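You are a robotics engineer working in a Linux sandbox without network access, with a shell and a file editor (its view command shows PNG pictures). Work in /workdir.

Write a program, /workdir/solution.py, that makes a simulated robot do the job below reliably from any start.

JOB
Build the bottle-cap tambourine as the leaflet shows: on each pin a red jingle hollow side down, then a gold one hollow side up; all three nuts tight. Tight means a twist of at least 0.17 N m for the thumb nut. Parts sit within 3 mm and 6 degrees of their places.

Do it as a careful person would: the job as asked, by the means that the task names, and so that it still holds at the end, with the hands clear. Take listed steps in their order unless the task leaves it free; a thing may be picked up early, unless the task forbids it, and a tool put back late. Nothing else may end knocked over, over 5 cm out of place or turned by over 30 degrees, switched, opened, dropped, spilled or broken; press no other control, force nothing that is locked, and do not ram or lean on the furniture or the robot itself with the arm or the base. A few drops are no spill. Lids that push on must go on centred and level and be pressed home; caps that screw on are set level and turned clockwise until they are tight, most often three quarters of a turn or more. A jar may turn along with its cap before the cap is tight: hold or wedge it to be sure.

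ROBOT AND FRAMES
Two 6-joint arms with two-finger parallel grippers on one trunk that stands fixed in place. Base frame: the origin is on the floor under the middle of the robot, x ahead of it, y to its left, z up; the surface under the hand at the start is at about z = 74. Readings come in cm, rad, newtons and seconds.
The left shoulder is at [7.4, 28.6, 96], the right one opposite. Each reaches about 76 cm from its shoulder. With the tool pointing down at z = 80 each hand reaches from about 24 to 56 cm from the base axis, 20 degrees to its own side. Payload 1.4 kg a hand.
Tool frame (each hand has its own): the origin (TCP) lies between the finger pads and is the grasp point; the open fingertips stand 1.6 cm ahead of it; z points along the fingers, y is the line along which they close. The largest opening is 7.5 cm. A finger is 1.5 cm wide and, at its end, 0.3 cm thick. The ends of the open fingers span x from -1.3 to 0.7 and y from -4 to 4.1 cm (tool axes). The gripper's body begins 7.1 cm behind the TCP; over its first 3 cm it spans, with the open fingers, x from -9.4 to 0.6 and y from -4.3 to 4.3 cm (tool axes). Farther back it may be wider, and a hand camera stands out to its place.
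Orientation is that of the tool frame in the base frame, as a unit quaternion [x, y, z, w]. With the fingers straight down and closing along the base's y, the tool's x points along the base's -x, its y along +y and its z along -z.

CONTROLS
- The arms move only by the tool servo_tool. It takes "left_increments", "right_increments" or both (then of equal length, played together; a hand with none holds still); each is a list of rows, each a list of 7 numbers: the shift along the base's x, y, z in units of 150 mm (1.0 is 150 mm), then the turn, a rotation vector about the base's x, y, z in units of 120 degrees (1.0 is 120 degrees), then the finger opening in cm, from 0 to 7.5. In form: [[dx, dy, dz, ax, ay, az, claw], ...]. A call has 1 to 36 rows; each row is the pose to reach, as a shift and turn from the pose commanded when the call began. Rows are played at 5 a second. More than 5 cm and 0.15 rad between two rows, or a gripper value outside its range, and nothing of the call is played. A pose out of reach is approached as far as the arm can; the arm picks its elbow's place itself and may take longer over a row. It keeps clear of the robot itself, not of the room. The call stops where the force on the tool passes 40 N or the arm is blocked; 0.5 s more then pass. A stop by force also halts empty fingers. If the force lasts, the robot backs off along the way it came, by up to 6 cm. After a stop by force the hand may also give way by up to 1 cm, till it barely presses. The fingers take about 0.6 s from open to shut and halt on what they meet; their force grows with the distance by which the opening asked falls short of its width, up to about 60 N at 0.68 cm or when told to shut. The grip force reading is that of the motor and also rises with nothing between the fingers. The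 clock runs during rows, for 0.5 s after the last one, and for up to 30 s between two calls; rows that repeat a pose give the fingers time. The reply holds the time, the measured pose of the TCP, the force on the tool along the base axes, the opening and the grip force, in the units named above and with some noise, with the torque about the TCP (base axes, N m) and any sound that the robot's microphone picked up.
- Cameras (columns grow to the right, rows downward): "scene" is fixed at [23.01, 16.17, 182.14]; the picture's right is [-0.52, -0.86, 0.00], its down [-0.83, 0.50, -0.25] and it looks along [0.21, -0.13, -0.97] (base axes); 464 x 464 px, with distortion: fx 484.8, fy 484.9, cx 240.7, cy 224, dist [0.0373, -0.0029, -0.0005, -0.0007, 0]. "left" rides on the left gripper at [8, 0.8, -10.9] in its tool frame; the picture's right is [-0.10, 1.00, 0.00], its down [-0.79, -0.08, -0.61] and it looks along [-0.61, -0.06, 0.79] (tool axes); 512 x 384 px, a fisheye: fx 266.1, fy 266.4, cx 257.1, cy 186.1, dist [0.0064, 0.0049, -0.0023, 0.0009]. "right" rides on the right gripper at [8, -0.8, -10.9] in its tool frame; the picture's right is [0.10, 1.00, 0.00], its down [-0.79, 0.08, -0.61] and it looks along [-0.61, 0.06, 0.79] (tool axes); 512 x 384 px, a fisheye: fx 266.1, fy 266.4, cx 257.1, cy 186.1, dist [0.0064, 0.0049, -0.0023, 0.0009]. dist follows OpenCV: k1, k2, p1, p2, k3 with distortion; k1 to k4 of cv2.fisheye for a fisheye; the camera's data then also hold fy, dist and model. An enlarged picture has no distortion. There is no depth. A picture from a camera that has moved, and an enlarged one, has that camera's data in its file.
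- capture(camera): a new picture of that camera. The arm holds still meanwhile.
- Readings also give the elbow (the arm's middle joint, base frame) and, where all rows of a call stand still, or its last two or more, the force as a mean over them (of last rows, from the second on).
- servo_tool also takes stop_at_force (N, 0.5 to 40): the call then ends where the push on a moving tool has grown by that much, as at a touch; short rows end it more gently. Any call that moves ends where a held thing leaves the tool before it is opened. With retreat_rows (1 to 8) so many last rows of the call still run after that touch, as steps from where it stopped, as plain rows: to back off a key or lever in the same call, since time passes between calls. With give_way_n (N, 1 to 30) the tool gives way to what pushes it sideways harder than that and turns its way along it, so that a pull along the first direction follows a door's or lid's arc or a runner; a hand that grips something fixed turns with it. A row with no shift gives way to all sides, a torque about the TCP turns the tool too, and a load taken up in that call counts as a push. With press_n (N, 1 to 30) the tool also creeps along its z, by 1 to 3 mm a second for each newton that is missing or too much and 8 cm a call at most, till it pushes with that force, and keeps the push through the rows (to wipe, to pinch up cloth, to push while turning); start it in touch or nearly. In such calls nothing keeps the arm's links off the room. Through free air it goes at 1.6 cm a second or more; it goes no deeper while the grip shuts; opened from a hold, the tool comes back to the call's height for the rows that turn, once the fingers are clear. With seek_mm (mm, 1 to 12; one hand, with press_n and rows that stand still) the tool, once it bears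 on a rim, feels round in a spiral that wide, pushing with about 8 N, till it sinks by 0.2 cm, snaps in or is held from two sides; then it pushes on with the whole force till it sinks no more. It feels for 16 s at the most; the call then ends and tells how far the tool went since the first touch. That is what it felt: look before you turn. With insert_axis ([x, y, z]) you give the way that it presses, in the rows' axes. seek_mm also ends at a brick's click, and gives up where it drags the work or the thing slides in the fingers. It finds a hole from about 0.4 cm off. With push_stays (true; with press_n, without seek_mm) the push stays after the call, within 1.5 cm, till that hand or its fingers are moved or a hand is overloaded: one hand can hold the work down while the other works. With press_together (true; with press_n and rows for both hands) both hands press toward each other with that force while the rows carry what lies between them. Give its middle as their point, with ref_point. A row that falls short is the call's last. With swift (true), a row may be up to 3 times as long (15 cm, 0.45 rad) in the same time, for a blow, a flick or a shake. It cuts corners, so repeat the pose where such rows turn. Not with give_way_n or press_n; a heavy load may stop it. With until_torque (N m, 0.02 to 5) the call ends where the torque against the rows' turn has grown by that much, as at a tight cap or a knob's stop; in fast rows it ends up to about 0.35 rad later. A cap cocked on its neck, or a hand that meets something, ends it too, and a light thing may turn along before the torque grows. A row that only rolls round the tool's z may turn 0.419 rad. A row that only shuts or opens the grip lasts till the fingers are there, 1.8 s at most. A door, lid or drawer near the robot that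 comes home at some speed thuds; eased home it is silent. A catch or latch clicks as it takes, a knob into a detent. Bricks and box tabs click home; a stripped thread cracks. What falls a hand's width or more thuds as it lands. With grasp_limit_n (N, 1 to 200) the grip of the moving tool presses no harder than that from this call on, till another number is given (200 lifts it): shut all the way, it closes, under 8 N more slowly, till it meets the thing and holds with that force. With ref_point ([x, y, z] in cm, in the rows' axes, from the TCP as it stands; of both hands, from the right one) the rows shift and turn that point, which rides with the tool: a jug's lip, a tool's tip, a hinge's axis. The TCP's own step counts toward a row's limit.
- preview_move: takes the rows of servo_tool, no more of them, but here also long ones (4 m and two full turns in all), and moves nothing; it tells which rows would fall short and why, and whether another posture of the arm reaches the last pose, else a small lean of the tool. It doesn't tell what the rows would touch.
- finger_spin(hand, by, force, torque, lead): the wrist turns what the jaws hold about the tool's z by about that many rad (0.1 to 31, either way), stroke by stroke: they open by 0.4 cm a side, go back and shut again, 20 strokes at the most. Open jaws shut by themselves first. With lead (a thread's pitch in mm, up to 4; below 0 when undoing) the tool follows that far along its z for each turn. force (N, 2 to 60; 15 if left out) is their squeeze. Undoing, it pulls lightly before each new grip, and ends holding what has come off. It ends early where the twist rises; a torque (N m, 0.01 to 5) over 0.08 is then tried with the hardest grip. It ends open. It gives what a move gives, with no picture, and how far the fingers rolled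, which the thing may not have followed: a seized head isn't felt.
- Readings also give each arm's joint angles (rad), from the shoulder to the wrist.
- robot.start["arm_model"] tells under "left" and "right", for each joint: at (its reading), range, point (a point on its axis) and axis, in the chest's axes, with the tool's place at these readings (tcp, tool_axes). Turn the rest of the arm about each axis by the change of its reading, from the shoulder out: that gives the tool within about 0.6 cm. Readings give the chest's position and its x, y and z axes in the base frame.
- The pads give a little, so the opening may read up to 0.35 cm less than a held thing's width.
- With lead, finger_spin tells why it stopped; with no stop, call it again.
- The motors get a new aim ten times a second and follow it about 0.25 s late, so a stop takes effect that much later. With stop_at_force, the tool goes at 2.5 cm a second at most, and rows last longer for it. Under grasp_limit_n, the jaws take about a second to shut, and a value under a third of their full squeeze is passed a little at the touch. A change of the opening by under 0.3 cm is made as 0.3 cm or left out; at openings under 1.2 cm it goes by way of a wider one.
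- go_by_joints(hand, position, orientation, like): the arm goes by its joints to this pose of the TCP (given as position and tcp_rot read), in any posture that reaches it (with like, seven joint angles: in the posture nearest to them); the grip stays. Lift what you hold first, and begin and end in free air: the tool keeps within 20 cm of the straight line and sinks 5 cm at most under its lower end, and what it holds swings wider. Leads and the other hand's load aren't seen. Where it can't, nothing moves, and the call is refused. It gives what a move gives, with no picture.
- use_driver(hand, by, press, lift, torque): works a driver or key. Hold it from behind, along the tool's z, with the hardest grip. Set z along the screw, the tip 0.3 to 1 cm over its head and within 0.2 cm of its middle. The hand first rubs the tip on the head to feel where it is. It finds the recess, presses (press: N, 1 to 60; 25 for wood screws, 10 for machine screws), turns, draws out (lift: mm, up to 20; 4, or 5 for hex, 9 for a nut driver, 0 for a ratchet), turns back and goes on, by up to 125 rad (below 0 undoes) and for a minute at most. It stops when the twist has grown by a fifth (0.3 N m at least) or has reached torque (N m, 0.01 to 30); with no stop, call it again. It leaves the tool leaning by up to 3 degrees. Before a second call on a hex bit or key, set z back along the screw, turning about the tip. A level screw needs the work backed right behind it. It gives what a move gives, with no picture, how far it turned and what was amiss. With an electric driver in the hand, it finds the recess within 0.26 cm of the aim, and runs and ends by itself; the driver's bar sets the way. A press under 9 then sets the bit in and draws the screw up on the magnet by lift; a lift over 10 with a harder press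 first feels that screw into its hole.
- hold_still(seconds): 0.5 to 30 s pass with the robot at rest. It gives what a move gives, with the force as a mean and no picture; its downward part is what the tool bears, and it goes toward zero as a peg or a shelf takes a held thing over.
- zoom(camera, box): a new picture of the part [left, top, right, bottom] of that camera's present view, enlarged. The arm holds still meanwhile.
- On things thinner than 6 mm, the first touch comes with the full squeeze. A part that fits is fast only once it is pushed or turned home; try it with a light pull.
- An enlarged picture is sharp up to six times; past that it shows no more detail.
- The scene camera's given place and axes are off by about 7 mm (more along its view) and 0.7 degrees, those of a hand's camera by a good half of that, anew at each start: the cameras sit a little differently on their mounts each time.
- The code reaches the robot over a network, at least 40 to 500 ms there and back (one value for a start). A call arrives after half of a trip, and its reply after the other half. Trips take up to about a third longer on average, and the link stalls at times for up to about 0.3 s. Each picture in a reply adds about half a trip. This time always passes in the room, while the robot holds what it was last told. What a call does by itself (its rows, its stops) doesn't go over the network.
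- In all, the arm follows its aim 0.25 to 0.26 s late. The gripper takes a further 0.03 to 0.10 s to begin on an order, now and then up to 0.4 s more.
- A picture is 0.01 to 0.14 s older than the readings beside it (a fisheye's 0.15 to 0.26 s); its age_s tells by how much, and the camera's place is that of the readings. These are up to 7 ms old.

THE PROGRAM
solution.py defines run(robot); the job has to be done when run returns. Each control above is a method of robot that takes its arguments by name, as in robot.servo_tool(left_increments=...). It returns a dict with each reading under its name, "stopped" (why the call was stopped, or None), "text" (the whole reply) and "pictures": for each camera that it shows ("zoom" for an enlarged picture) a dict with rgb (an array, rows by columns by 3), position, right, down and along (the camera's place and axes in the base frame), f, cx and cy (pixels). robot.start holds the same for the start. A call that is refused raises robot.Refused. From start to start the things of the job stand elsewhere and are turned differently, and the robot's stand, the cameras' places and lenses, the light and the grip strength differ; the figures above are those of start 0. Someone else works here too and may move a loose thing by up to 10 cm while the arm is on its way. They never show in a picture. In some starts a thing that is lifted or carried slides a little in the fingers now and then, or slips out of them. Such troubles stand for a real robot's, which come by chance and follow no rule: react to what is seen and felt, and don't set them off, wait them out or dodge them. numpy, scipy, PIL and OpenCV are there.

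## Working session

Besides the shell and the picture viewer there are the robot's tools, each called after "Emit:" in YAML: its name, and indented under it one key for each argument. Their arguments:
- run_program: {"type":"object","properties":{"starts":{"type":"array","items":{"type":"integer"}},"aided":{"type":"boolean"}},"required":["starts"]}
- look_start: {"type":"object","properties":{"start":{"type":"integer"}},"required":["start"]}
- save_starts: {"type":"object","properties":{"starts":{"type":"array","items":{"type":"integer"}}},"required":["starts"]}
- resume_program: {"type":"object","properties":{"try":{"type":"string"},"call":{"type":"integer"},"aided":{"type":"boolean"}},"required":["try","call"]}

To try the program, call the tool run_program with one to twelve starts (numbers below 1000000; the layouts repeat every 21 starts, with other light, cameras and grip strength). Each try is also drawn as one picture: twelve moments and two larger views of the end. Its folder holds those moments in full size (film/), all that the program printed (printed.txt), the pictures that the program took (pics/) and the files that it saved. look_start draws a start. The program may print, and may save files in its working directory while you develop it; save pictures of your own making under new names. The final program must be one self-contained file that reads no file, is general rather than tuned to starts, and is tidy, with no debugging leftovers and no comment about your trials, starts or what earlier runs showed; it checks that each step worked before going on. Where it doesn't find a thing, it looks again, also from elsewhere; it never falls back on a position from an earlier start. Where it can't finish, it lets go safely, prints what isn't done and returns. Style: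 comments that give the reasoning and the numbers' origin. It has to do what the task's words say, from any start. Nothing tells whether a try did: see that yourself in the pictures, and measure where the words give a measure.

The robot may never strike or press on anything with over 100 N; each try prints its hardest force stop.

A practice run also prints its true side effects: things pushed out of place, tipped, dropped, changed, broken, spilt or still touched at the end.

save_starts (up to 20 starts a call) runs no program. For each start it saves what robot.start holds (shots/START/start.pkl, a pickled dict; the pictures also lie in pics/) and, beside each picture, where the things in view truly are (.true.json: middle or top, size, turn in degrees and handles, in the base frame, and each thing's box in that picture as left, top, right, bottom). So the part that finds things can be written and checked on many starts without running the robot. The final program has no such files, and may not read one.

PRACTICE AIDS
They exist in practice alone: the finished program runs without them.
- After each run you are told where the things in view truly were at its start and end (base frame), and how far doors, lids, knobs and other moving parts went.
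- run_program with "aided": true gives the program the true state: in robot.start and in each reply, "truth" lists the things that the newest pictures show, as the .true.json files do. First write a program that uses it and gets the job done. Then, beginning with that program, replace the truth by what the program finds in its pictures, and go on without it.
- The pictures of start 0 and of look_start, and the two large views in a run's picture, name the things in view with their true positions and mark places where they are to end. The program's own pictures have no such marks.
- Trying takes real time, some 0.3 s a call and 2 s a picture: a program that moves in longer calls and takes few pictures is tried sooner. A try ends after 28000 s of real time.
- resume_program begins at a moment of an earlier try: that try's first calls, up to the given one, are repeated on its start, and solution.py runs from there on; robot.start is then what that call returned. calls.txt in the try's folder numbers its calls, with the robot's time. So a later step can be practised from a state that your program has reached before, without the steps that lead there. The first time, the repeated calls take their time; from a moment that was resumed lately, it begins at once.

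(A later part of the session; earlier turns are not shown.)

Emit:
run_program:
  starts: [161,162,163,164,165,166,167,168,169,170,171,172]

```text
start 161: the program ran to its end; ended at 2581 s after 1091 calls; force stops 0; side effects: none; picture: runs/043_start161/film.png
truly, at the start (base frame, cm): pinned hoop middle [60.2, 6.4, 76.6], turned 36.0 degrees; teal hoop middle [63.0, 34.7, 75.9], turned -81.0 degrees; red jingle middle [47.3, -13.3, 76.5], turned -87.0 degrees; gold jingle middle [52.9, -13.0, 77.0], turned -87.0 degrees; red jingle middle [47.6, -18.5, 76.5], turned -64.0 degrees; gold jingle middle [53.2, -18.2, 77.0], turned -64.0 degrees; red jingle middle [47.8, -23.7, 76.5], turned -41.0 degrees; gold jingle middle [53.4, -23.4, 77.0], turned -41.0 degrees; red jingle middle [48.1, -28.9, 76.5], turned -18.0 degrees; gold jingle middle [53.7, -28.6, 77.0], turned -18.0 degrees; red jingle middle [48.4, -34.1, 76.5], turned 5.0 degrees; gold jingle middle [53.9, -33.8, 77.0], turned 5.0 degrees; spacer bead middle [47.4, 25.2, 75.1], turned -162.0 degrees; spacer bead middle [40.2, 45.3, 75.1], turned 80.0 degrees; spacer bead middle [40.8, 18.8, 75.1], turned 120.0 degrees; thumb nut middle [62.8, -40.3, 74.4], turned -172.0 degrees
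truly, at the end (base frame, cm): pinned hoop middle [44.1, -0.1, 76.6], turned 137.0 degrees; teal hoop middle [44.2, 0.0, 77.5], turned 2.0 degrees; red jingle middle [38.0, 5.5, 75.2], turned 32.0 degrees; red jingle middle [35.9, -0.5, 75.2], turned 36.0 degrees; gold jingle middle [35.8, -0.5, 75.9], turned 65.0 degrees; red jingle middle [44.5, -8.5, 75.2], turned 95.0 degrees; gold jingle middle [44.5, -8.5, 75.9], turned 95.0 degrees; red jingle middle [50.3, -5.8, 75.2], turned 121.0 degrees; gold jingle middle [50.3, -5.8, 75.9], turned 121.0 degrees; red jingle middle [49.7, 6.1, 75.2], turned 7.0 degrees; gold jingle middle [49.7, 6.1, 75.9], turned 142.0 degrees; spacer bead middle [38.5, -6.1, 76.0], turned -93.0 degrees; spacer bead middle [52.5, 0.2, 76.0], turned 111.0 degrees; spacer bead middle [43.9, 8.3, 76.0], turned -156.0 degrees; thumb nut middle [38.5, -6.2, 78.4], turned -38.0 degrees; thumb nut middle [43.8, 8.2, 78.4], turned -72.0 degrees
Trouble: stopped in row 16 (right hand): the held thing left the tool; the commanded pose is now the measured one
Trouble: no red jingle lies at [45. 30.]
Trouble: no red jingle lies at [42. 32.]
Trouble: stopped in row 20 (left hand): the held thing left the tool; the commanded pose is now the measured one
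Trouble: no red jingle stands at [37. 26.]
The tambourine is built, with all three nuts tight.

start 162: the program ran to its end; ended at 1731 s after 819 calls; force stops 0; side effects: none; picture: runs/043_start162/film.png
truly, at the start (base frame, cm): pinned hoop middle [55.6, -3.4, 76.6], turned 7.0 degrees; teal hoop middle [52.3, 24.1, 75.9], turned -91.0 degrees; red jingle middle [45.7, -27.7, 76.5], turned -88.0 degrees; gold jingle middle [51.3, -27.5, 77.0], turned -88.0 degrees; red jingle middle [45.9, -32.9, 76.5], turned -65.0 degrees; gold jingle middle [51.5, -32.7, 77.0], turned -65.0 degrees; red jingle middle [46.0, -38.1, 76.5], turned -42.0 degrees; gold jingle middle [51.6, -37.9, 77.0], turned -42.0 degrees; red jingle middle [46.2, -43.3, 76.5], turned -19.0 degrees; gold jingle middle [51.8, -43.1, 77.0], turned -19.0 degrees; red jingle middle [46.4, -48.5, 76.5], turned 4.0 degrees; gold jingle middle [52.0, -48.3, 77.0], turned 4.0 degrees; spacer bead middle [30.1, 15.8, 75.1], turned -116.0 degrees; spacer bead middle [36.1, -3.1, 75.1], turned 140.0 degrees; spacer bead middle [30.4, 28.5, 75.1], turned 165.0 degrees; thumb nut middle [39.2, -16.2, 74.4], turned 34.0 degrees
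truly, at the end (base frame, cm): pinned hoop middle [40.0, -6.5, 76.6], turned 137.0 degrees; teal hoop middle [40.0, -6.6, 77.5], turned 2.0 degrees; red jingle middle [33.7, -0.9, 75.2], turned 72.0 degrees; gold jingle middle [33.7, -0.9, 75.9], turned 72.0 degrees; red jingle middle [31.6, -7.0, 75.2], turned 110.0 degrees; gold jingle middle [31.6, -6.9, 75.9], turned 108.0 degrees; red jingle middle [40.4, -14.9, 75.2], turned 144.0 degrees; gold jingle middle [40.2, -14.9, 75.9], turned 144.0 degrees; red jingle middle [46.1, -12.1, 75.2], turned 172.0 degrees; gold jingle middle [46.0, -12.1, 75.9], turned 162.0 degrees; red jingle middle [45.5, -0.4, 75.2], turned -176.0 degrees; gold jingle middle [45.5, -0.4, 75.9], turned -176.0 degrees; spacer bead middle [34.3, -12.5, 76.0], turned 8.0 degrees; spacer bead middle [39.7, 1.8, 76.0], turned -91.0 degrees; spacer bead middle [48.3, -6.2, 76.0], turned -123.0 degrees; thumb nut middle [48.3, -6.2, 78.4], turned -86.0 degrees
The tambourine is built, with all three nuts tight.

start 163: the program ran to its end; ended at 1730 s after 761 calls; force stops 0; side effects: none; picture: runs/043_start163/film.png
truly, at the start (base frame, cm): pinned hoop middle [52.7, -10.9, 76.6], turned -80.0 degrees; teal hoop middle [65.0, 21.2, 75.9], turned -98.0 degrees; red jingle middle [46.2, -31.3, 76.5], turned -95.0 degrees; gold jingle middle [51.7, -31.7, 77.0], turned -95.0 degrees; red jingle middle [45.7, -36.5, 76.5], turned -72.0 degrees; gold jingle middle [51.3, -36.9, 77.0], turned -72.0 degrees; red jingle middle [45.3, -41.6, 76.5], turned -49.0 degrees; gold jingle middle [50.9, -42.1, 77.0], turned -49.0 degrees; red jingle middle [44.9, -46.8, 76.5], turned -26.0 degrees; gold jingle middle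 [50.5, -47.3, 77.0], turned -26.0 degrees; red jingle middle [44.5, -52.0, 76.5], turned -3.0 degrees; gold jingle middle [50.1, -52.5, 77.0], turned -3.0 degrees; spacer bead middle [49.2, 12.0, 75.1], turned 9.0 degrees; spacer bead middle [56.6, 4.7, 75.1], turned 17.0 degrees; spacer bead middle [39.0, 30.6, 75.1], turned -43.0 degrees; thumb nut middle [71.7, -53.0, 74.4], turned 56.0 degrees
truly, at the end (base frame, cm): pinned hoop middle [44.8, -9.7, 76.6], turned 142.0 degrees; teal hoop middle [44.8, -9.6, 77.5], turned 97.0 degrees; red jingle middle [38.1, -4.6, 75.2], turned 150.0 degrees; red jingle middle [36.4, -10.7, 75.2], turned -178.0 degrees; gold jingle middle [36.4, -10.7, 75.9], turned -180.0 degrees; red jingle middle [45.7, -18.1, 75.2], turned -136.0 degrees; gold jingle middle [45.7, -18.1, 75.9], turned -139.0 degrees; red jingle middle [51.2, -14.9, 75.2], turned -100.0 degrees; gold jingle middle [51.2, -14.9, 75.9], turned -109.0 degrees; red jingle middle [49.8, -3.2, 75.2], turned -78.0 degrees; gold jingle middle [49.8, -3.2, 75.9], turned -79.0 degrees; spacer bead middle [39.6, -16.2, 76.0], turned -147.0 degrees; spacer bead middle [43.7, -1.4, 76.0], turned -168.0 degrees; spacer bead middle [52.9, -8.7, 76.0], turned 133.0 degrees; thumb nut middle [39.7, -16.3, 78.4], turned -166.0 degrees; thumb nut middle [43.8, -1.5, 78.4], turned 20.0 degrees
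The tambourine is built, with all three nuts tight.

start 164: the program ran to its end; ended at 1972 s after 802 calls; force stops 0; side effects: none; picture: runs/043_start164/film.png
truly, at the start (base frame, cm): pinned hoop middle [44.7, 5.5, 76.6], turned -6.0 degrees; teal hoop middle [49.8, 34.8, 75.9], turned -75.0 degrees; red jingle middle [44.9, -14.7, 76.5], turned -88.0 degrees; gold jingle middle [50.5, -14.4, 77.0], turned -88.0 degrees; red jingle middle [45.1, -19.8, 76.5], turned -65.0 degrees; gold jingle middle [50.7, -19.6, 77.0], turned -65.0 degrees; red jingle middle [45.3, -25.0, 76.5], turned -42.0 degrees; gold jingle middle [50.9, -24.8, 77.0], turned -42.0 degrees; red jingle middle [45.5, -30.2, 76.5], turned -19.0 degrees; gold jingle middle [51.1, -30.0, 77.0], turned -19.0 degrees; red jingle middle [45.7, -35.4, 76.5], turned 4.0 degrees; gold jingle middle [51.3, -35.2, 77.0], turned 4.0 degrees; spacer bead middle [33.5, 29.6, 75.1], turned 3.0 degrees; spacer bead middle [30.8, 21.6, 75.1], turned 179.0 degrees; spacer bead middle [27.3, 26.3, 75.1], turned 147.0 degrees; thumb nut middle [58.4, -39.7, 74.4], turned 119.0 degrees
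truly, at the end (base frame, cm): pinned hoop middle [37.2, -1.3, 76.6], turned 147.0 degrees; teal hoop middle [37.3, -1.2, 77.5], turned 57.0 degrees; red jingle middle [30.2, 3.1, 75.2], turned 78.0 degrees; gold jingle middle [30.2, 3.2, 75.9], turned 85.0 degrees; red jingle middle [29.0, -3.1, 75.2], turned 119.0 degrees; gold jingle middle [29.0, -3.1, 75.9], turned 119.0 degrees; red jingle middle [38.9, -9.5, 75.2], turned 158.0 degrees; gold jingle middle [38.9, -9.5, 75.9], turned 158.0 degrees; red jingle middle [44.2, -5.9, 75.2], turned -174.0 degrees; gold jingle middle [44.2, -5.9, 75.9], turned -174.0 degrees; red jingle middle [41.7, 5.7, 75.2], turned -159.0 degrees; gold jingle middle [41.7, 5.7, 75.9], turned -159.0 degrees; spacer bead middle [45.3, 0.4, 76.0], turned 105.0 degrees; spacer bead middle [35.5, 6.9, 76.0], turned -56.0 degrees; spacer bead middle [32.7, -8.2, 76.0], turned -79.0 degrees; thumb nut middle [32.7, -8.3, 78.4], turned -106.0 degrees
Trouble: no nut stands at [68. -7.]
The tambourine is built, with all three nuts tight.

start 165: the program ran to its end; ended at 1655 s after 750 calls; force stops 0; side effects: none; picture: runs/043_start165/film.png
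truly, at the start (base frame, cm): pinned hoop middle [55.1, 1.0, 76.6], turned 93.0 degrees; teal hoop middle [62.7, 24.5, 75.9], turned -88.0 degrees; red jingle middle [49.1, -26.3, 76.5], turned -94.0 degrees; gold jingle middle [54.7, -26.8, 77.0], turned -94.0 degrees; red jingle middle [48.7, -31.5, 76.5], turned -71.0 degrees; gold jingle middle [54.3, -32.0, 77.0], turned -71.0 degrees; red jingle middle [48.3, -36.7, 76.5], turned -48.0 degrees; gold jingle middle [53.9, -37.1, 77.0], turned -48.0 degrees; red jingle middle [47.9, -41.9, 76.5], turned -25.0 degrees; gold jingle middle [53.5, -42.3, 77.0], turned -25.0 degrees; red jingle middle [47.5, -47.1, 76.5], turned -2.0 degrees; gold jingle middle [53.1, -47.5, 77.0], turned -2.0 degrees; spacer bead middle [47.7, 27.4, 75.1], turned 119.0 degrees; spacer bead middle [58.3, 42.3, 75.1], turned 68.0 degrees; spacer bead middle [38.6, -13.7, 75.1], turned -43.0 degrees; thumb nut middle [68.4, -13.5, 74.4], turned 124.0 degrees
truly, at the end (base frame, cm): pinned hoop middle [42.9, -2.0, 76.6], turned -83.0 degrees; teal hoop middle [43.0, -2.0, 77.5], turned 97.0 degrees; red jingle middle [44.0, -10.4, 75.2], turned 123.0 degrees; gold jingle middle [44.0, -10.4, 75.9], turned 117.0 degrees; red jingle middle [49.5, -7.3, 75.2], turned 153.0 degrees; gold jingle middle [49.5, -7.2, 75.9], turned 156.0 degrees; red jingle middle [48.1, 4.6, 75.2], turned 173.0 degrees; gold jingle middle [48.1, 4.6, 75.9], turned 174.0 degrees; red jingle middle [41.8, 6.3, 75.2], turned -160.0 degrees; gold jingle middle [41.8, 6.3, 75.9], turned -160.0 degrees; red jingle middle [34.6, -3.1, 75.2], turned -102.0 degrees; gold jingle middle [34.7, -3.2, 75.9], turned -130.0 degrees; spacer bead middle [51.2, -1.1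, 76.0], turned -103.0 degrees; spacer bead middle [37.8, -8.5, 76.0], turned 164.0 degrees; thumb nut middle [37.8, -8.6, 78.4], turned -113.0 degrees; thumb nut middle [51.2, -1.0, 78.4], turned -156.0 degrees
The tambourine is built, with all three nuts tight.

start 166: the program ran to its end; ended at 1683 s after 830 calls; force stops 0; side effects: none; picture: runs/043_start166/film.png
truly, at the start (base frame, cm): pinned hoop middle [51.5, 3.1, 76.6], turned -66.0 degrees; teal hoop middle [50.8, 37.3, 75.9], turned -74.0 degrees; red jingle middle [47.8, -17.5, 76.5], turned -87.0 degrees; gold jingle middle [53.4, -17.2, 77.0], turned -87.0 degrees; red jingle middle [48.1, -22.7, 76.5], turned -64.0 degrees; gold jingle middle [53.7, -22.4, 77.0], turned -64.0 degrees; red jingle middle [48.4, -27.9, 76.5], turned -41.0 degrees; gold jingle middle [54.0, -27.6, 77.0], turned -41.0 degrees; red jingle middle [48.7, -33.1, 76.5], turned -18.0 degrees; gold jingle middle [54.2, -32.8, 77.0], turned -18.0 degrees; red jingle middle [48.9, -38.2, 76.5], turned 5.0 degrees; gold jingle middle [54.5, -37.9, 77.0], turned 5.0 degrees; spacer bead middle [44.3, 21.5, 75.1], turned 157.0 degrees; spacer bead middle [34.9, 42.8, 75.1], turned 137.0 degrees; spacer bead middle [29.0, 20.0, 75.1], turned -7.0 degrees; thumb nut middle [68.3, -30.4, 74.4], turned 30.0 degrees
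truly, at the end (base frame, cm): pinned hoop middle [43.2, -4.8, 76.6], turned 144.0 degrees; teal hoop middle [43.2, -4.8, 77.5], turned 99.0 degrees; red jingle middle [36.4, 0.1, 75.2], turned 129.0 degrees; gold jingle middle [36.4, 0.1, 75.9], turned 129.0 degrees; red jingle middle [34.9, -6.1, 75.2], turned 160.0 degrees; gold jingle middle [34.9, -6.1, 75.9], turned 160.0 degrees; red jingle middle [44.5, -13.1, 75.2], turned -156.0 degrees; gold jingle middle [44.5, -13.1, 75.9], turned -156.0 degrees; red jingle middle [49.9, -9.8, 75.2], turned -124.0 degrees; gold jingle middle [50.0, -9.8, 75.9], turned -123.0 degrees; red jingle middle [48.0, 1.8, 75.2], turned -100.0 degrees; gold jingle middle [48.0, 1.8, 75.9], turned -100.0 degrees; spacer bead middle [41.9, 3.4, 76.0], turned -49.0 degrees; spacer bead middle [51.4, -3.4, 76.0], turned -86.0 degrees; spacer bead middle [38.4, -11.5, 76.0], turned 179.0 degrees; thumb nut middle [38.4, -11.6, 78.4], turned -153.0 degrees
Trouble: the hoop is not where it was
Trouble: stopped in row 5 (right hand): the held thing left the tool; the commanded pose is now the measured one
The tambourine is built, with all three nuts tight.

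start 167: the program ran to its end; ended at 1768 s after 719 calls; force stops 0; side effects: none; picture: runs/043_start167/film.png
truly, at the start (base frame, cm): pinned hoop middle [47.0, 5.5, 76.6], turned -85.0 degrees; teal hoop middle [47.1, 33.9, 75.9], turned -103.0 degrees; red jingle middle [52.3, -11.4, 76.5], turned -86.0 degrees; gold jingle middle [57.9, -10.9, 77.0], turned -86.0 degrees; red jingle middle [52.7, -16.5, 76.5], turned -63.0 degrees; gold jingle middle [58.3, -16.1, 77.0], turned -63.0 degrees; red jingle middle [53.1, -21.7, 76.5], turned -40.0 degrees; gold jingle middle [58.7, -21.3, 77.0], turned -40.0 degrees; red jingle middle [53.5, -26.9, 76.5], turned -17.0 degrees; gold jingle middle [59.1, -26.5, 77.0], turned -17.0 degrees; red jingle middle [53.9, -32.1, 76.5], turned 6.0 degrees; gold jingle middle [59.5, -31.7, 77.0], turned 6.0 degrees; spacer bead middle [33.5, 10.5, 75.1], turned 175.0 degrees; spacer bead middle [31.2, 53.8, 75.1], turned -74.0 degrees; spacer bead middle [29.2, 43.9, 75.1], turned 24.0 degrees; thumb nut middle [30.4, -30.8, 74.4], turned 147.0 degrees
truly, at the end (base frame, cm): pinned hoop middle [38.3, -4.9, 76.6], turned 143.0 degrees; teal hoop middle [38.3, -4.8, 77.5], turned 98.0 degrees; red jingle middle [31.6, 0.2, 75.2], turned 149.0 degrees; gold jingle middle [31.6, 0.2, 75.9], turned 149.0 degrees; red jingle middle [30.0, -6.0, 75.2], turned 179.0 degrees; gold jingle middle [30.0, -6.0, 75.9], turned 180.0 degrees; red jingle middle [39.4, -13.3, 75.2], turned 164.0 degrees; gold jingle middle [39.4, -13.2, 75.9], turned -141.0 degrees; red jingle middle [44.9, -10.0, 75.2], turned -105.0 degrees; gold jingle middle [44.9, -10.0, 75.9], turned -105.0 degrees; red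 jingle middle [43.3, 1.8, 75.2], turned -78.0 degrees; gold jingle middle [43.3, 1.8, 75.9], turned -78.0 degrees; spacer bead middle [37.1, 3.3, 76.0], turned 0.0 degrees; spacer bead middle [46.4, -3.7, 76.0], turned 71.0 degrees; spacer bead middle [33.2, -11.5, 76.0], turned 157.0 degrees; thumb nut middle [33.3, -11.5, 78.4], turned -64.0 degrees
The tambourine is built, with all three nuts tight.

start 168: the program ran to its end; ended at 1651 s after 772 calls; force stops 0; side effects: none; picture: runs/043_start168/film.png
truly, at the start (base frame, cm): pinned hoop middle [52.3, 3.3, 76.6], turned -12.0 degrees; teal hoop middle [54.9, 36.7, 75.9], turned -49.0 degrees; red jingle middle [45.5, -17.6, 76.5], turned -87.0 degrees; gold jingle middle [51.1, -17.3, 77.0], turned -87.0 degrees; red jingle middle [45.8, -22.8, 76.5], turned -64.0 degrees; gold jingle middle [51.4, -22.5, 77.0], turned -64.0 degrees; red jingle middle [46.1, -27.9, 76.5], turned -41.0 degrees; gold jingle middle [51.6, -27.7, 77.0], turned -41.0 degrees; red jingle middle [46.3, -33.1, 76.5], turned -18.0 degrees; gold jingle middle [51.9, -32.9, 77.0], turned -18.0 degrees; red jingle middle [46.6, -38.3, 76.5], turned 5.0 degrees; gold jingle middle [52.2, -38.1, 77.0], turned 5.0 degrees; spacer bead middle [38.1, 19.0, 75.1], turned 92.0 degrees; spacer bead middle [33.8, 28.8, 75.1], turned -78.0 degrees; spacer bead middle [29.4, 42.8, 75.1], turned 142.0 degrees; thumb nut middle [59.9, -28.4, 74.4], turned -130.0 degrees
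truly, at the end (base frame, cm): pinned hoop middle [42.0, -2.6, 76.6], turned 141.0 degrees; teal hoop middle [42.1, -2.5, 77.5], turned 51.0 degrees; red jingle middle [35.5, 2.7, 75.2], turned 75.0 degrees; gold jingle middle [35.5, 2.7, 75.9], turned 79.0 degrees; red jingle middle [33.7, -3.4, 75.2], turned 172.0 degrees; gold jingle middle [33.6, -3.4, 75.9], turned 111.0 degrees; red jingle middle [42.7, -10.9, 75.2], turned 149.0 degrees; gold jingle middle [42.7, -10.9, 75.9], turned 149.0 degrees; red jingle middle [48.4, -7.9, 75.2], turned 180.0 degrees; gold jingle middle [48.4, -7.9, 75.9], turned 180.0 degrees; red jingle middle [47.3, 3.8, 75.2], turned -165.0 degrees; gold jingle middle [47.2, 3.9, 75.9], turned -165.0 degrees; spacer bead middle [41.2, 5.8, 76.0], turned -164.0 degrees; spacer bead middle [36.8, -8.9, 76.0], turned 43.0 degrees; spacer bead middle [50.3, -1.8, 76.0], turned -145.0 degrees; thumb nut middle [36.8, -9.0, 78.4], turned 11.0 degrees
The tambourine is built, with all three nuts tight.

start 169: the program ran to its end; ended at 1550 s after 743 calls; force stops 0; side effects: none; picture: runs/043_start169/film.png
truly, at the start (base frame, cm): pinned hoop middle [49.0, -9.2, 76.6], turned 162.0 degrees; teal hoop middle [48.3, 18.7, 75.9], turned -93.0 degrees; red jingle middle [44.1, -32.4, 76.5], turned -69.0 degrees; gold jingle middle [49.3, -30.4, 77.0], turned -69.0 degrees; red jingle middle [46.0, -37.2, 76.5], turned -46.0 degrees; gold jingle middle [51.2, -35.2, 77.0], turned -46.0 degrees; red jingle middle [47.8, -42.1, 76.5], turned -23.0 degrees; gold jingle middle [53.1, -40.1, 77.0], turned -23.0 degrees; red jingle middle [49.7, -47.0, 76.5], turned 0.0 degrees; gold jingle middle [54.9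, -44.9, 77.0], turned 0.0 degrees; red jingle middle [51.6, -51.8, 76.5], turned 23.0 degrees; gold jingle middle [56.8, -49.8, 77.0], turned 23.0 degrees; spacer bead middle [31.2, 0.9, 75.1], turned 96.0 degrees; spacer bead middle [26.9, 12.0, 75.1], turned 9.0 degrees; spacer bead middle [29.1, 20.1, 75.1], turned -130.0 degrees; thumb nut middle [25.4, -14.3, 74.4], turned 102.0 degrees
truly, at the end (base frame, cm): pinned hoop middle [41.9, -8.3, 76.6], turned -88.0 degrees; teal hoop middle [41.9, -8.3, 77.5], turned 2.0 degrees; red jingle middle [42.3, -16.6, 75.2], turned 85.0 degrees; gold jingle middle [42.3, -16.6, 75.9], turned 84.0 degrees; red jingle middle [48.1, -13.9, 75.2], turned 107.0 degrees; gold jingle middle [48.1, -13.9, 75.9], turned 105.0 degrees; red jingle middle [47.5, -2.1, 75.2], turned 124.0 degrees; gold jingle middle [47.5, -2.1, 75.9], turned 117.0 degrees; red jingle middle [41.5, 0.1, 75.2], turned 155.0 degrees; gold jingle middle [41.6, 0.1, 75.9], turned 154.0 degrees; red jingle middle [33.6, -8.6, 75.2], turned -164.0 degrees; gold jingle middle [33.6, -8.6, 75.9], turned -170.0 degrees; spacer bead middle [36.3, -14.4, 76.0], turned -136.0 degrees; spacer bead middle [50.2, -7.9, 76.0], turned 67.0 degrees; thumb nut middle [50.2, -8.0, 78.4], turned -22.0 degrees; thumb nut middle [35.8, -2.7, 78.4], turned -67.0 degrees
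The tambourine is built, with all three nuts tight.

start 170: the program ran to its end; ended at 1557 s after 767 calls; force stops 0; side effects: none; picture: runs/043_start170/film.png
truly, at the start (base frame, cm): pinned hoop middle [47.2, 4.2, 76.6], turned -81.0 degrees; teal hoop middle [49.8, 28.9, 75.9], turned -91.0 degrees; red jingle middle [48.5, -14.8, 76.5], turned -88.0 degrees; gold jingle middle [54.1, -14.6, 77.0], turned -88.0 degrees; red jingle middle [48.7, -20.0, 76.5], turned -65.0 degrees; gold jingle middle [54.3, -19.8, 77.0], turned -65.0 degrees; red jingle middle [48.9, -25.2, 76.5], turned -42.0 degrees; gold jingle middle [54.5, -25.0, 77.0], turned -42.0 degrees; red jingle middle [49.1, -30.4, 76.5], turned -19.0 degrees; gold jingle middle [54.7, -30.2, 77.0], turned -19.0 degrees; red jingle middle [49.3, -35.6, 76.5], turned 4.0 degrees; gold jingle middle [54.9, -35.4, 77.0], turned 4.0 degrees; spacer bead middle [34.3, 26.6, 75.1], turned 158.0 degrees; spacer bead middle [47.6, 43.1, 75.1], turned 81.0 degrees; spacer bead middle [31.4, -3.7, 75.1], turned -160.0 degrees; thumb nut middle [68.5, -33.6, 74.4], turned -40.0 degrees
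truly, at the end (base frame, cm): pinned hoop middle [43.6, -2.7, 76.6], turned 150.0 degrees; teal hoop middle [43.5, -2.6, 77.5], turned 105.0 degrees; red jingle middle [36.3, 1.6, 75.2], turned 150.0 degrees; red jingle middle [35.5, -4.7, 75.2], turned -177.0 degrees; gold jingle middle [35.5, -4.8, 75.9], turned -177.0 degrees; red jingle middle [45.6, -10.8, 75.2], turned 165.0 degrees; gold jingle middle [45.7, -10.8, 75.9], turned -136.0 degrees; red jingle middle [50.8, -7.0, 75.2], turned -99.0 degrees; gold jingle middle [50.8, -7.0, 75.9], turned -103.0 degrees; red jingle middle [47.7, 4.5, 75.2], turned -73.0 degrees; gold jingle middle [47.7, 4.4, 75.9], turned -74.0 degrees; spacer bead middle [39.5, -9.9, 76.0], turned 7.0 degrees; spacer bead middle [51.6, -0.5, 76.0], turned -133.0 degrees; spacer bead middle [41.5, 5.4, 76.0], turned 32.0 degrees; thumb nut middle [51.6, -0.5, 78.4], turned -80.0 degrees; thumb nut middle [39.4, -9.8, 78.4], turned -108.0 degrees
Trouble: no bead stands at [32. -5.]
The tambourine is built, with all three nuts tight.

start 171: the program ran to its end; ended at 1694 s after 765 calls; force stops 0; side effects: none; picture: runs/043_start171/film.png
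truly, at the start (base frame, cm): pinned hoop middle [55.8, 6.4, 76.6], turned 96.0 degrees; teal hoop middle [46.5, 32.8, 75.9], turned -88.0 degrees; red jingle middle [41.0, -10.3, 76.5], turned -88.0 degrees; gold jingle middle [46.6, -10.2, 77.0], turned -88.0 degrees; red jingle middle [41.2, -15.5, 76.5], turned -65.0 degrees; gold jingle middle [46.8, -15.4, 77.0], turned -65.0 degrees; red jingle middle [41.3, -20.7, 76.5], turned -42.0 degrees; gold jingle middle [46.9, -20.6, 77.0], turned -42.0 degrees; red jingle middle [41.5, -25.9, 76.5], turned -19.0 degrees; gold jingle middle [47.0, -25.8, 77.0], turned -19.0 degrees; red jingle middle [41.6, -31.1, 76.5], turned 4.0 degrees; gold jingle middle [47.2, -31.0, 77.0], turned 4.0 degrees; spacer bead middle [41.8, 14.2, 75.1], turned -58.0 degrees; spacer bead middle [36.4, 10.9, 75.1], turned 178.0 degrees; spacer bead middle [30.6, 45.2, 75.1], turned 145.0 degrees; thumb nut middle [28.5, -18.2, 74.4], turned -94.0 degrees
truly, at the end (base frame, cm): pinned hoop middle [36.4, 2.2, 76.6], turned -73.0 degrees; teal hoop middle [36.5, 2.2, 77.5], turned 17.0 degrees; red jingle middle [38.9, -5.7, 75.2], turned 119.0 degrees; gold jingle middle [38.9, -5.7, 75.9], turned 130.0 degrees; red jingle middle [43.9, -1.7, 75.2], turned 159.0 degrees; gold jingle middle [43.9, -1.7, 75.9], turned 163.0 degrees; red jingle middle [40.3, 9.7, 75.2], turned -179.0 degrees; gold jingle middle [40.3, 9.6, 75.9], turned -176.0 degrees; red jingle middle [33.9, 10.2, 75.2], turned -153.0 degrees; gold jingle middle [33.9, 10.2, 75.9], turned -157.0 degrees; red jingle middle [28.6, -0.3, 75.2], turned -120.0 degrees; gold jingle middle [28.6, -0.3, 75.9], turned -120.0 degrees; spacer bead middle [44.4, 4.5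, 76.0], turned 118.0 degrees; spacer bead middle [32.5, -5.1, 76.0], turned 1.0 degrees; spacer bead middle [29.1, 6.1, 76.0], turned -99.0 degrees; thumb nut middle [44.4, 4.6, 78.4], turned 177.0 degrees
The tambourine is built, with all three nuts tight.

start 172: the program ran to its end; ended at 1586 s after 742 calls; force stops 0; side effects: none; picture: runs/043_start172/film.png
truly, at the start (base frame, cm): pinned hoop middle [48.1, 12.4, 76.6], turned 8.0 degrees; teal hoop middle [50.9, 38.2, 75.9], turned -105.0 degrees; red jingle middle [46.5, -12.5, 76.5], turned -83.0 degrees; gold jingle middle [52.1, -11.9, 77.0], turned -83.0 degrees; red jingle middle [47.1, -17.7, 76.5], turned -60.0 degrees; gold jingle middle [52.7, -17.0, 77.0], turned -60.0 degrees; red jingle middle [47.7, -22.9, 76.5], turned -37.0 degrees; gold jingle middle [53.3, -22.2, 77.0], turned -37.0 degrees; red jingle middle [48.3, -28.0, 76.5], turned -14.0 degrees; gold jingle middle [53.9, -27.4, 77.0], turned -14.0 degrees; red jingle middle [48.9, -33.2, 76.5], turned 9.0 degrees; gold jingle middle [54.5, -32.5, 77.0], turned 9.0 degrees; spacer bead middle [27.8, 33.4, 75.1], turned -11.0 degrees; spacer bead middle [32.9, 22.7, 75.1], turned 77.0 degrees; spacer bead middle [32.9, 0.6, 75.1], turned 95.0 degrees; thumb nut middle [47.5, -44.4, 74.4], turned 165.0 degrees
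truly, at the end (base frame, cm): pinned hoop middle [36.8, 2.2, 76.6], turned 151.0 degrees; teal hoop middle [36.8, 2.3, 77.5], turned -29.0 degrees; red jingle middle [29.4, 6.2, 75.2], turned 76.0 degrees; gold jingle middle [29.4, 6.2, 75.9], turned 81.0 degrees; red jingle middle [28.6, -0.1, 75.2], turned 172.0 degrees; gold jingle middle [28.7, 0.0, 75.9], turned 114.0 degrees; red jingle middle [39.0, -5.9, 75.2], turned 149.0 degrees; gold jingle middle [39.0, -5.9, 75.9], turned 154.0 degrees; red jingle middle [44.0, -2.0, 75.2], turned 177.0 degrees; gold jingle middle [44.0, -2.0, 75.9], turned -180.0 degrees; red jingle middle [40.8, 9.5, 75.2], turned -167.0 degrees; gold jingle middle [40.8, 9.5, 75.9], turned -167.0 degrees; spacer bead middle [44.8, 4.4, 76.0], turned 73.0 degrees; spacer bead middle [32.7, -5.0, 76.0], turned -156.0 degrees; spacer bead middle [34.5, 10.3, 76.0], turned -133.0 degrees; thumb nut middle [32.7, -5.1, 78.4], turned -37.0 degrees
The tambourine is built, with all three nuts tight.
```

```bash
cd /workdir && cmp solution.py tmp/final_v3.py && echo same && ls runs | grep '^043' && cat tmp/fp.py
```

```text
same
043_start161
043_start162
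043_start163
043_start164
043_start165
043_start166
043_start167
043_start168
043_start169
043_start170
043_start171
043_start172
"""fp.py size cols run:name,name ... : montage of saved pictures of a run."""
import sys,glob,cv2,numpy as np
size,cols=int(sys.argv[1]),int(sys.argv[2]); ims=[]
for a in sys.argv[3:]:
    r,cs=a.split(':'); d=sorted(glob.glob('/workdir/runs/*_start'+r))[-1]
    fs=sorted(glob.glob(d+'/pics/*.png'),key=lambda f:int(f.split('/')[-1].split('_')[0]))
    for c in cs.split(','):
        f=fs[int(c)] if c[0]=='-' else glob.glob(d+'/pics/%03d_*.png'%int(c))[0]
        im=cv2.imread(f); s=size/max(im.shape[:2]); im=cv2.resize(im,None,fx=s,fy=s,interpolation=cv2.INTER_AREA)
        cv2.putText(im,r+':'+f.split('/')[-1][:-4],(3,14),0,0.5,(0,255,0),1); ims.append(im)
h=max(i.shape[0] for i in ims); M=np.zeros((h*((len(ims)+cols-1)//cols),size*cols,3),np.uint8)
for k,i in enumerate(ims): M[k//cols*h:k//cols*h+i.shape[0],k%cols*size:k%cols*size+i.shape[1]]=i
cv2.imwrite('/workdir/tmp/m.png',M)
```

```bash
cd /workdir && ./py tmp/fp.py 400 4 161:-1 162:-1 163:-1 164:-1 165:-1 166:-1 167:-1 168:-1 169:-1 170:-1 171:-1 172:-1; ls -la tmp/m.png; ls runs/043_start161 runs/043_start161/film
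```

```text
-rw-r--r-- 1 agent agent 2082202 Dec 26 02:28 tmp/m.png
runs/043_start161:
calls.txt
film
film.png
pics
printed.txt
solution.py

runs/043_start161/film:
00_0s.png
01_60s.png
02_133s.png
03_245s.png
04_377s.png
05_597s.png
06_877s.png
07_1079s.png
08_1340s.png
09_1743s.png
10_2144s.png
11_2581s.png
```

View /workdir/tmp/m.png

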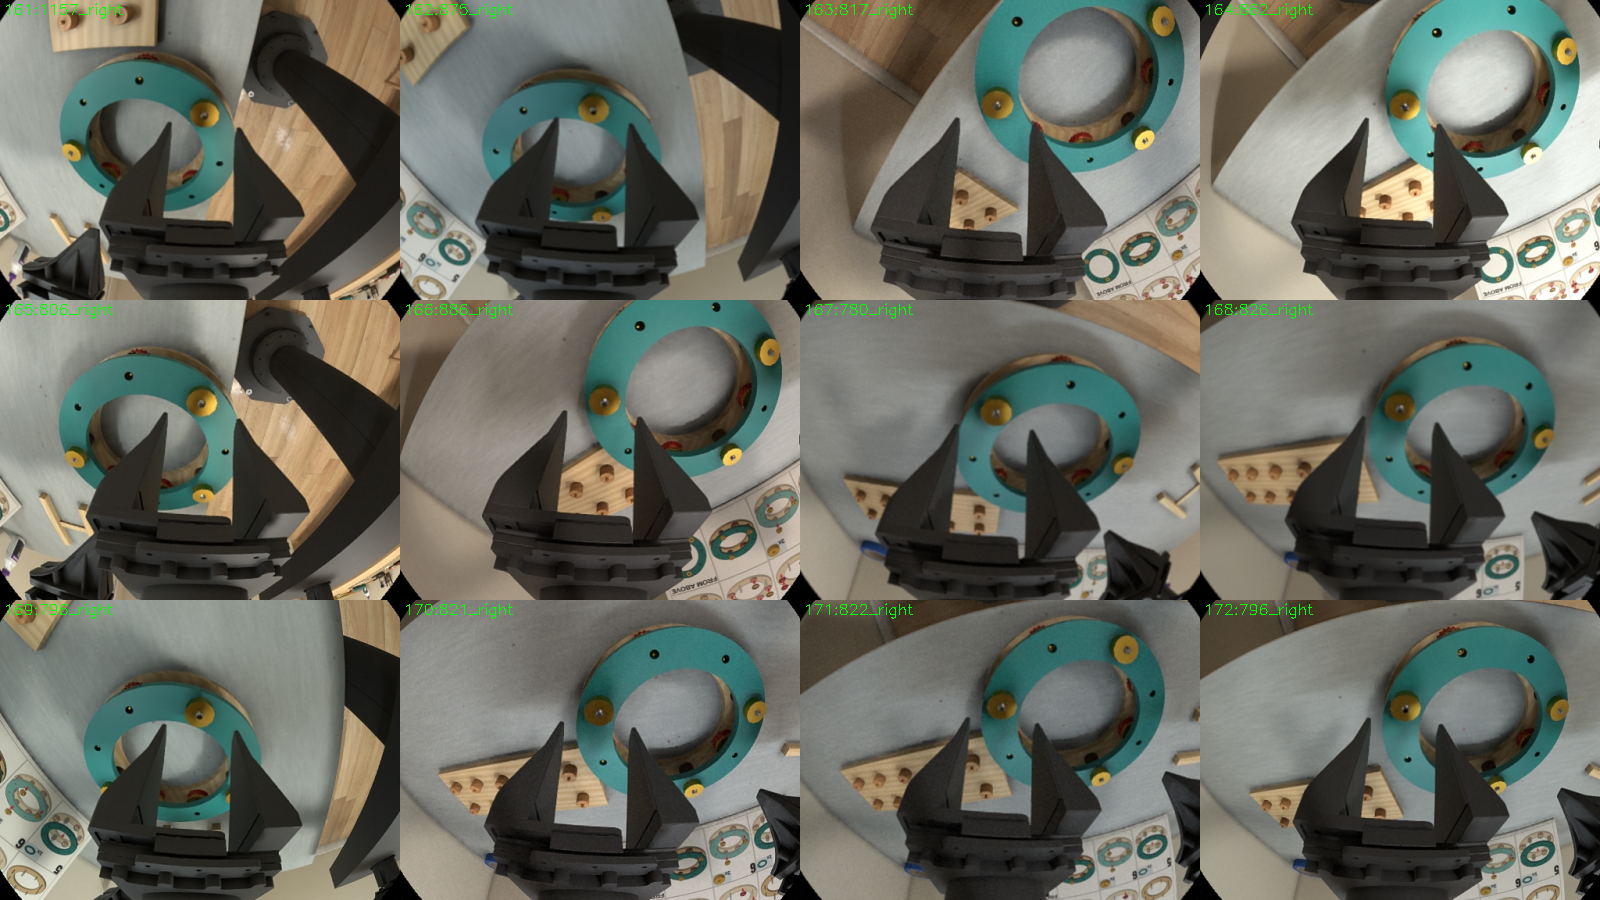

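View /workdir/runs/043_start161/film.png

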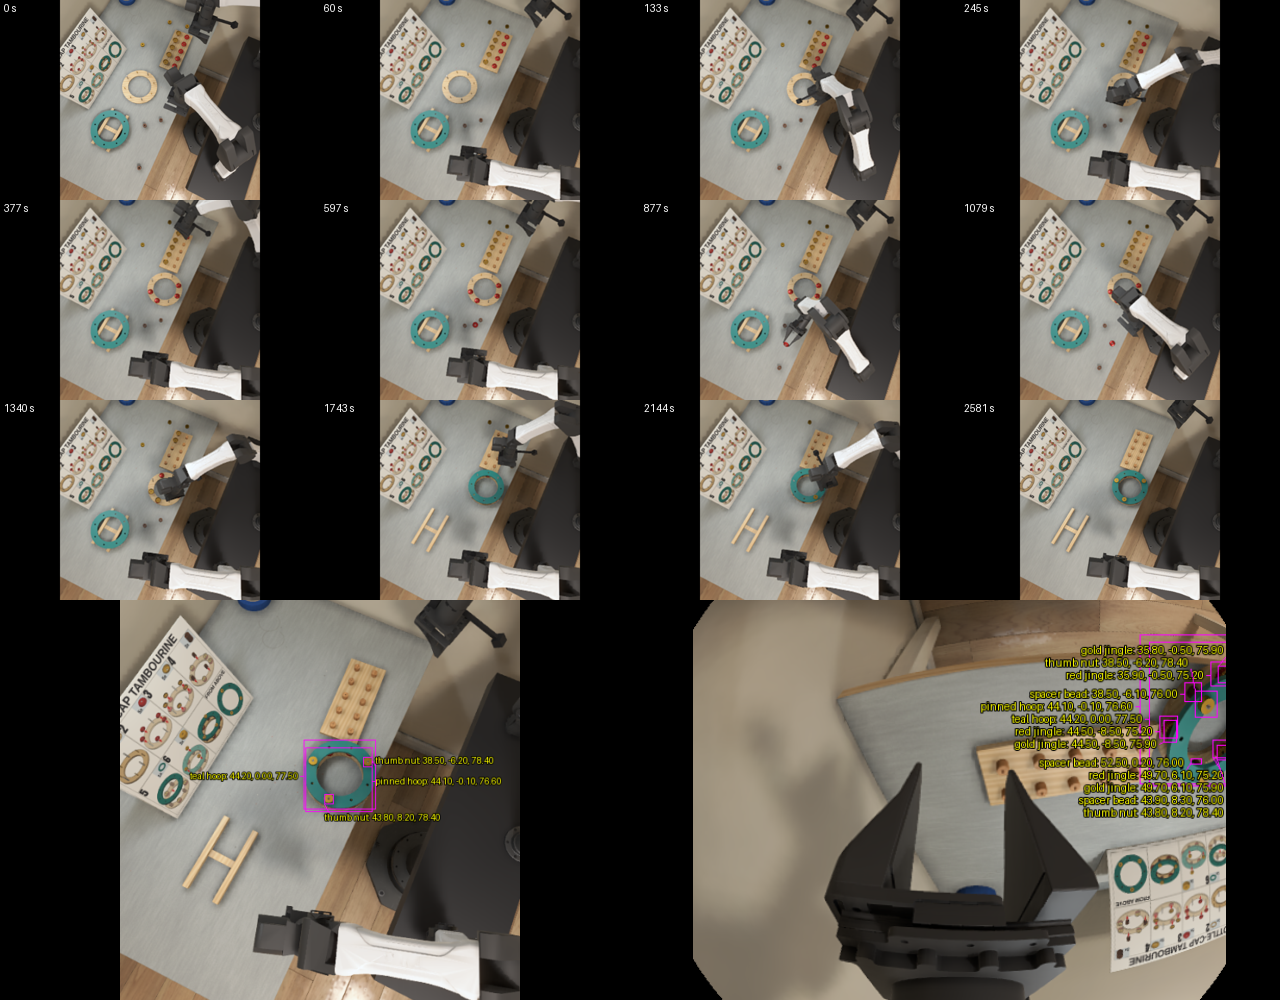

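```bash
cd /workdir && for s in 161 166 164 170; do echo "== $s"; cat runs/043_start$s/printed.txt | cut -c1-220; done; for s in 162 163 165 167 168 169 171 172; do echo "== $s"; cat runs/043_start$s/printed.txt | cut -c1-220; done
```

```text
== 161
Trouble: stopped in row 16 (right hand): the held thing left the tool; the commanded pose is now the measured one
Trouble: no red jingle lies at [45. 30.]
Trouble: no red jingle lies at [42. 32.]
Trouble: stopped in row 20 (left hand): the held thing left the tool; the commanded pose is now the measured one
Trouble: no red jingle stands at [37. 26.]
The tambourine is built, with all three nuts tight.
== 166
Trouble: the hoop is not where it was
Trouble: stopped in row 5 (right hand): the held thing left the tool; the commanded pose is now the measured one
The tambourine is built, with all three nuts tight.
== 164
Trouble: no nut stands at [68. -7.]
The tambourine is built, with all three nuts tight.
== 170
Trouble: no bead stands at [32. -5.]
The tambourine is built, with all three nuts tight.
== 162
The tambourine is built, with all three nuts tight.
== 163
The tambourine is built, with all three nuts tight.
== 165
The tambourine is built, with all three nuts tight.
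== 167
The tambourine is built, with all three nuts tight.
== 168
The tambourine is built, with all three nuts tight.
== 169
The tambourine is built, with all three nuts tight.
== 171
The tambourine is built, with all three nuts tight.
== 172
The tambourine is built, with all three nuts tight.
```

```bash
cd /workdir && cat > tmp/endm.py <<'E'
import glob,cv2,numpy as np
ims=[]
for s in range(161,173):
    f=sorted(glob.glob('/workdir/runs/043_start%d/film/11_*.png'%s))[0]
    im=cv2.imread(f)
    hsv=cv2.cvtColor(im,cv2.COLOR_BGR2HSV)
    m=((hsv[...,0]>75)&(hsv[...,0]<100)&(hsv[...,1]>90)&(hsv[...,2]>50)).astype(np.uint8)
    n,l,st,c=cv2.connectedComponentsWithStats(m)
    k=1+np.argmax(st[1:,4]); x,y=c[k].astype(int)
    im=cv2.copyMakeBorder(im,60,60,60,60,cv2.BORDER_CONSTANT)
    cr=cv2.resize(im[y:y+120,x:x+120],(360,360),interpolation=cv2.INTER_CUBIC)
    cv2.putText(cr,str(s),(3,20),0,0.7,(0,255,0),2); ims.append(cr)
cv2.imwrite('/workdir/tmp/end.png',np.vstack([np.hstack(ims[i:i+4]) for i in (0,4,8)]))
E
./py tmp/endm.py; grep -n "left the tool" runs/043_start161/calls.txt | cut -c1-200; grep -n "left the tool" runs/043_start166/calls.txt | cut -c1-200; sed -n 1,5p runs/043_start161/calls.txt | cut -c1-200; awk '{print}' runs/043_start161/calls.txt | grep -nE "t ?= ?(59|87|107|108|11[0-9])[0-9]" | head -3; ls runs/043_start161/pics/*.png | wc -l
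```

```text
1 1.7 s servo_tool
2 6.0 s servo_tool
3 6.3 s capture
4 9.8 s servo_tool
5 10.1 s capture
292
```

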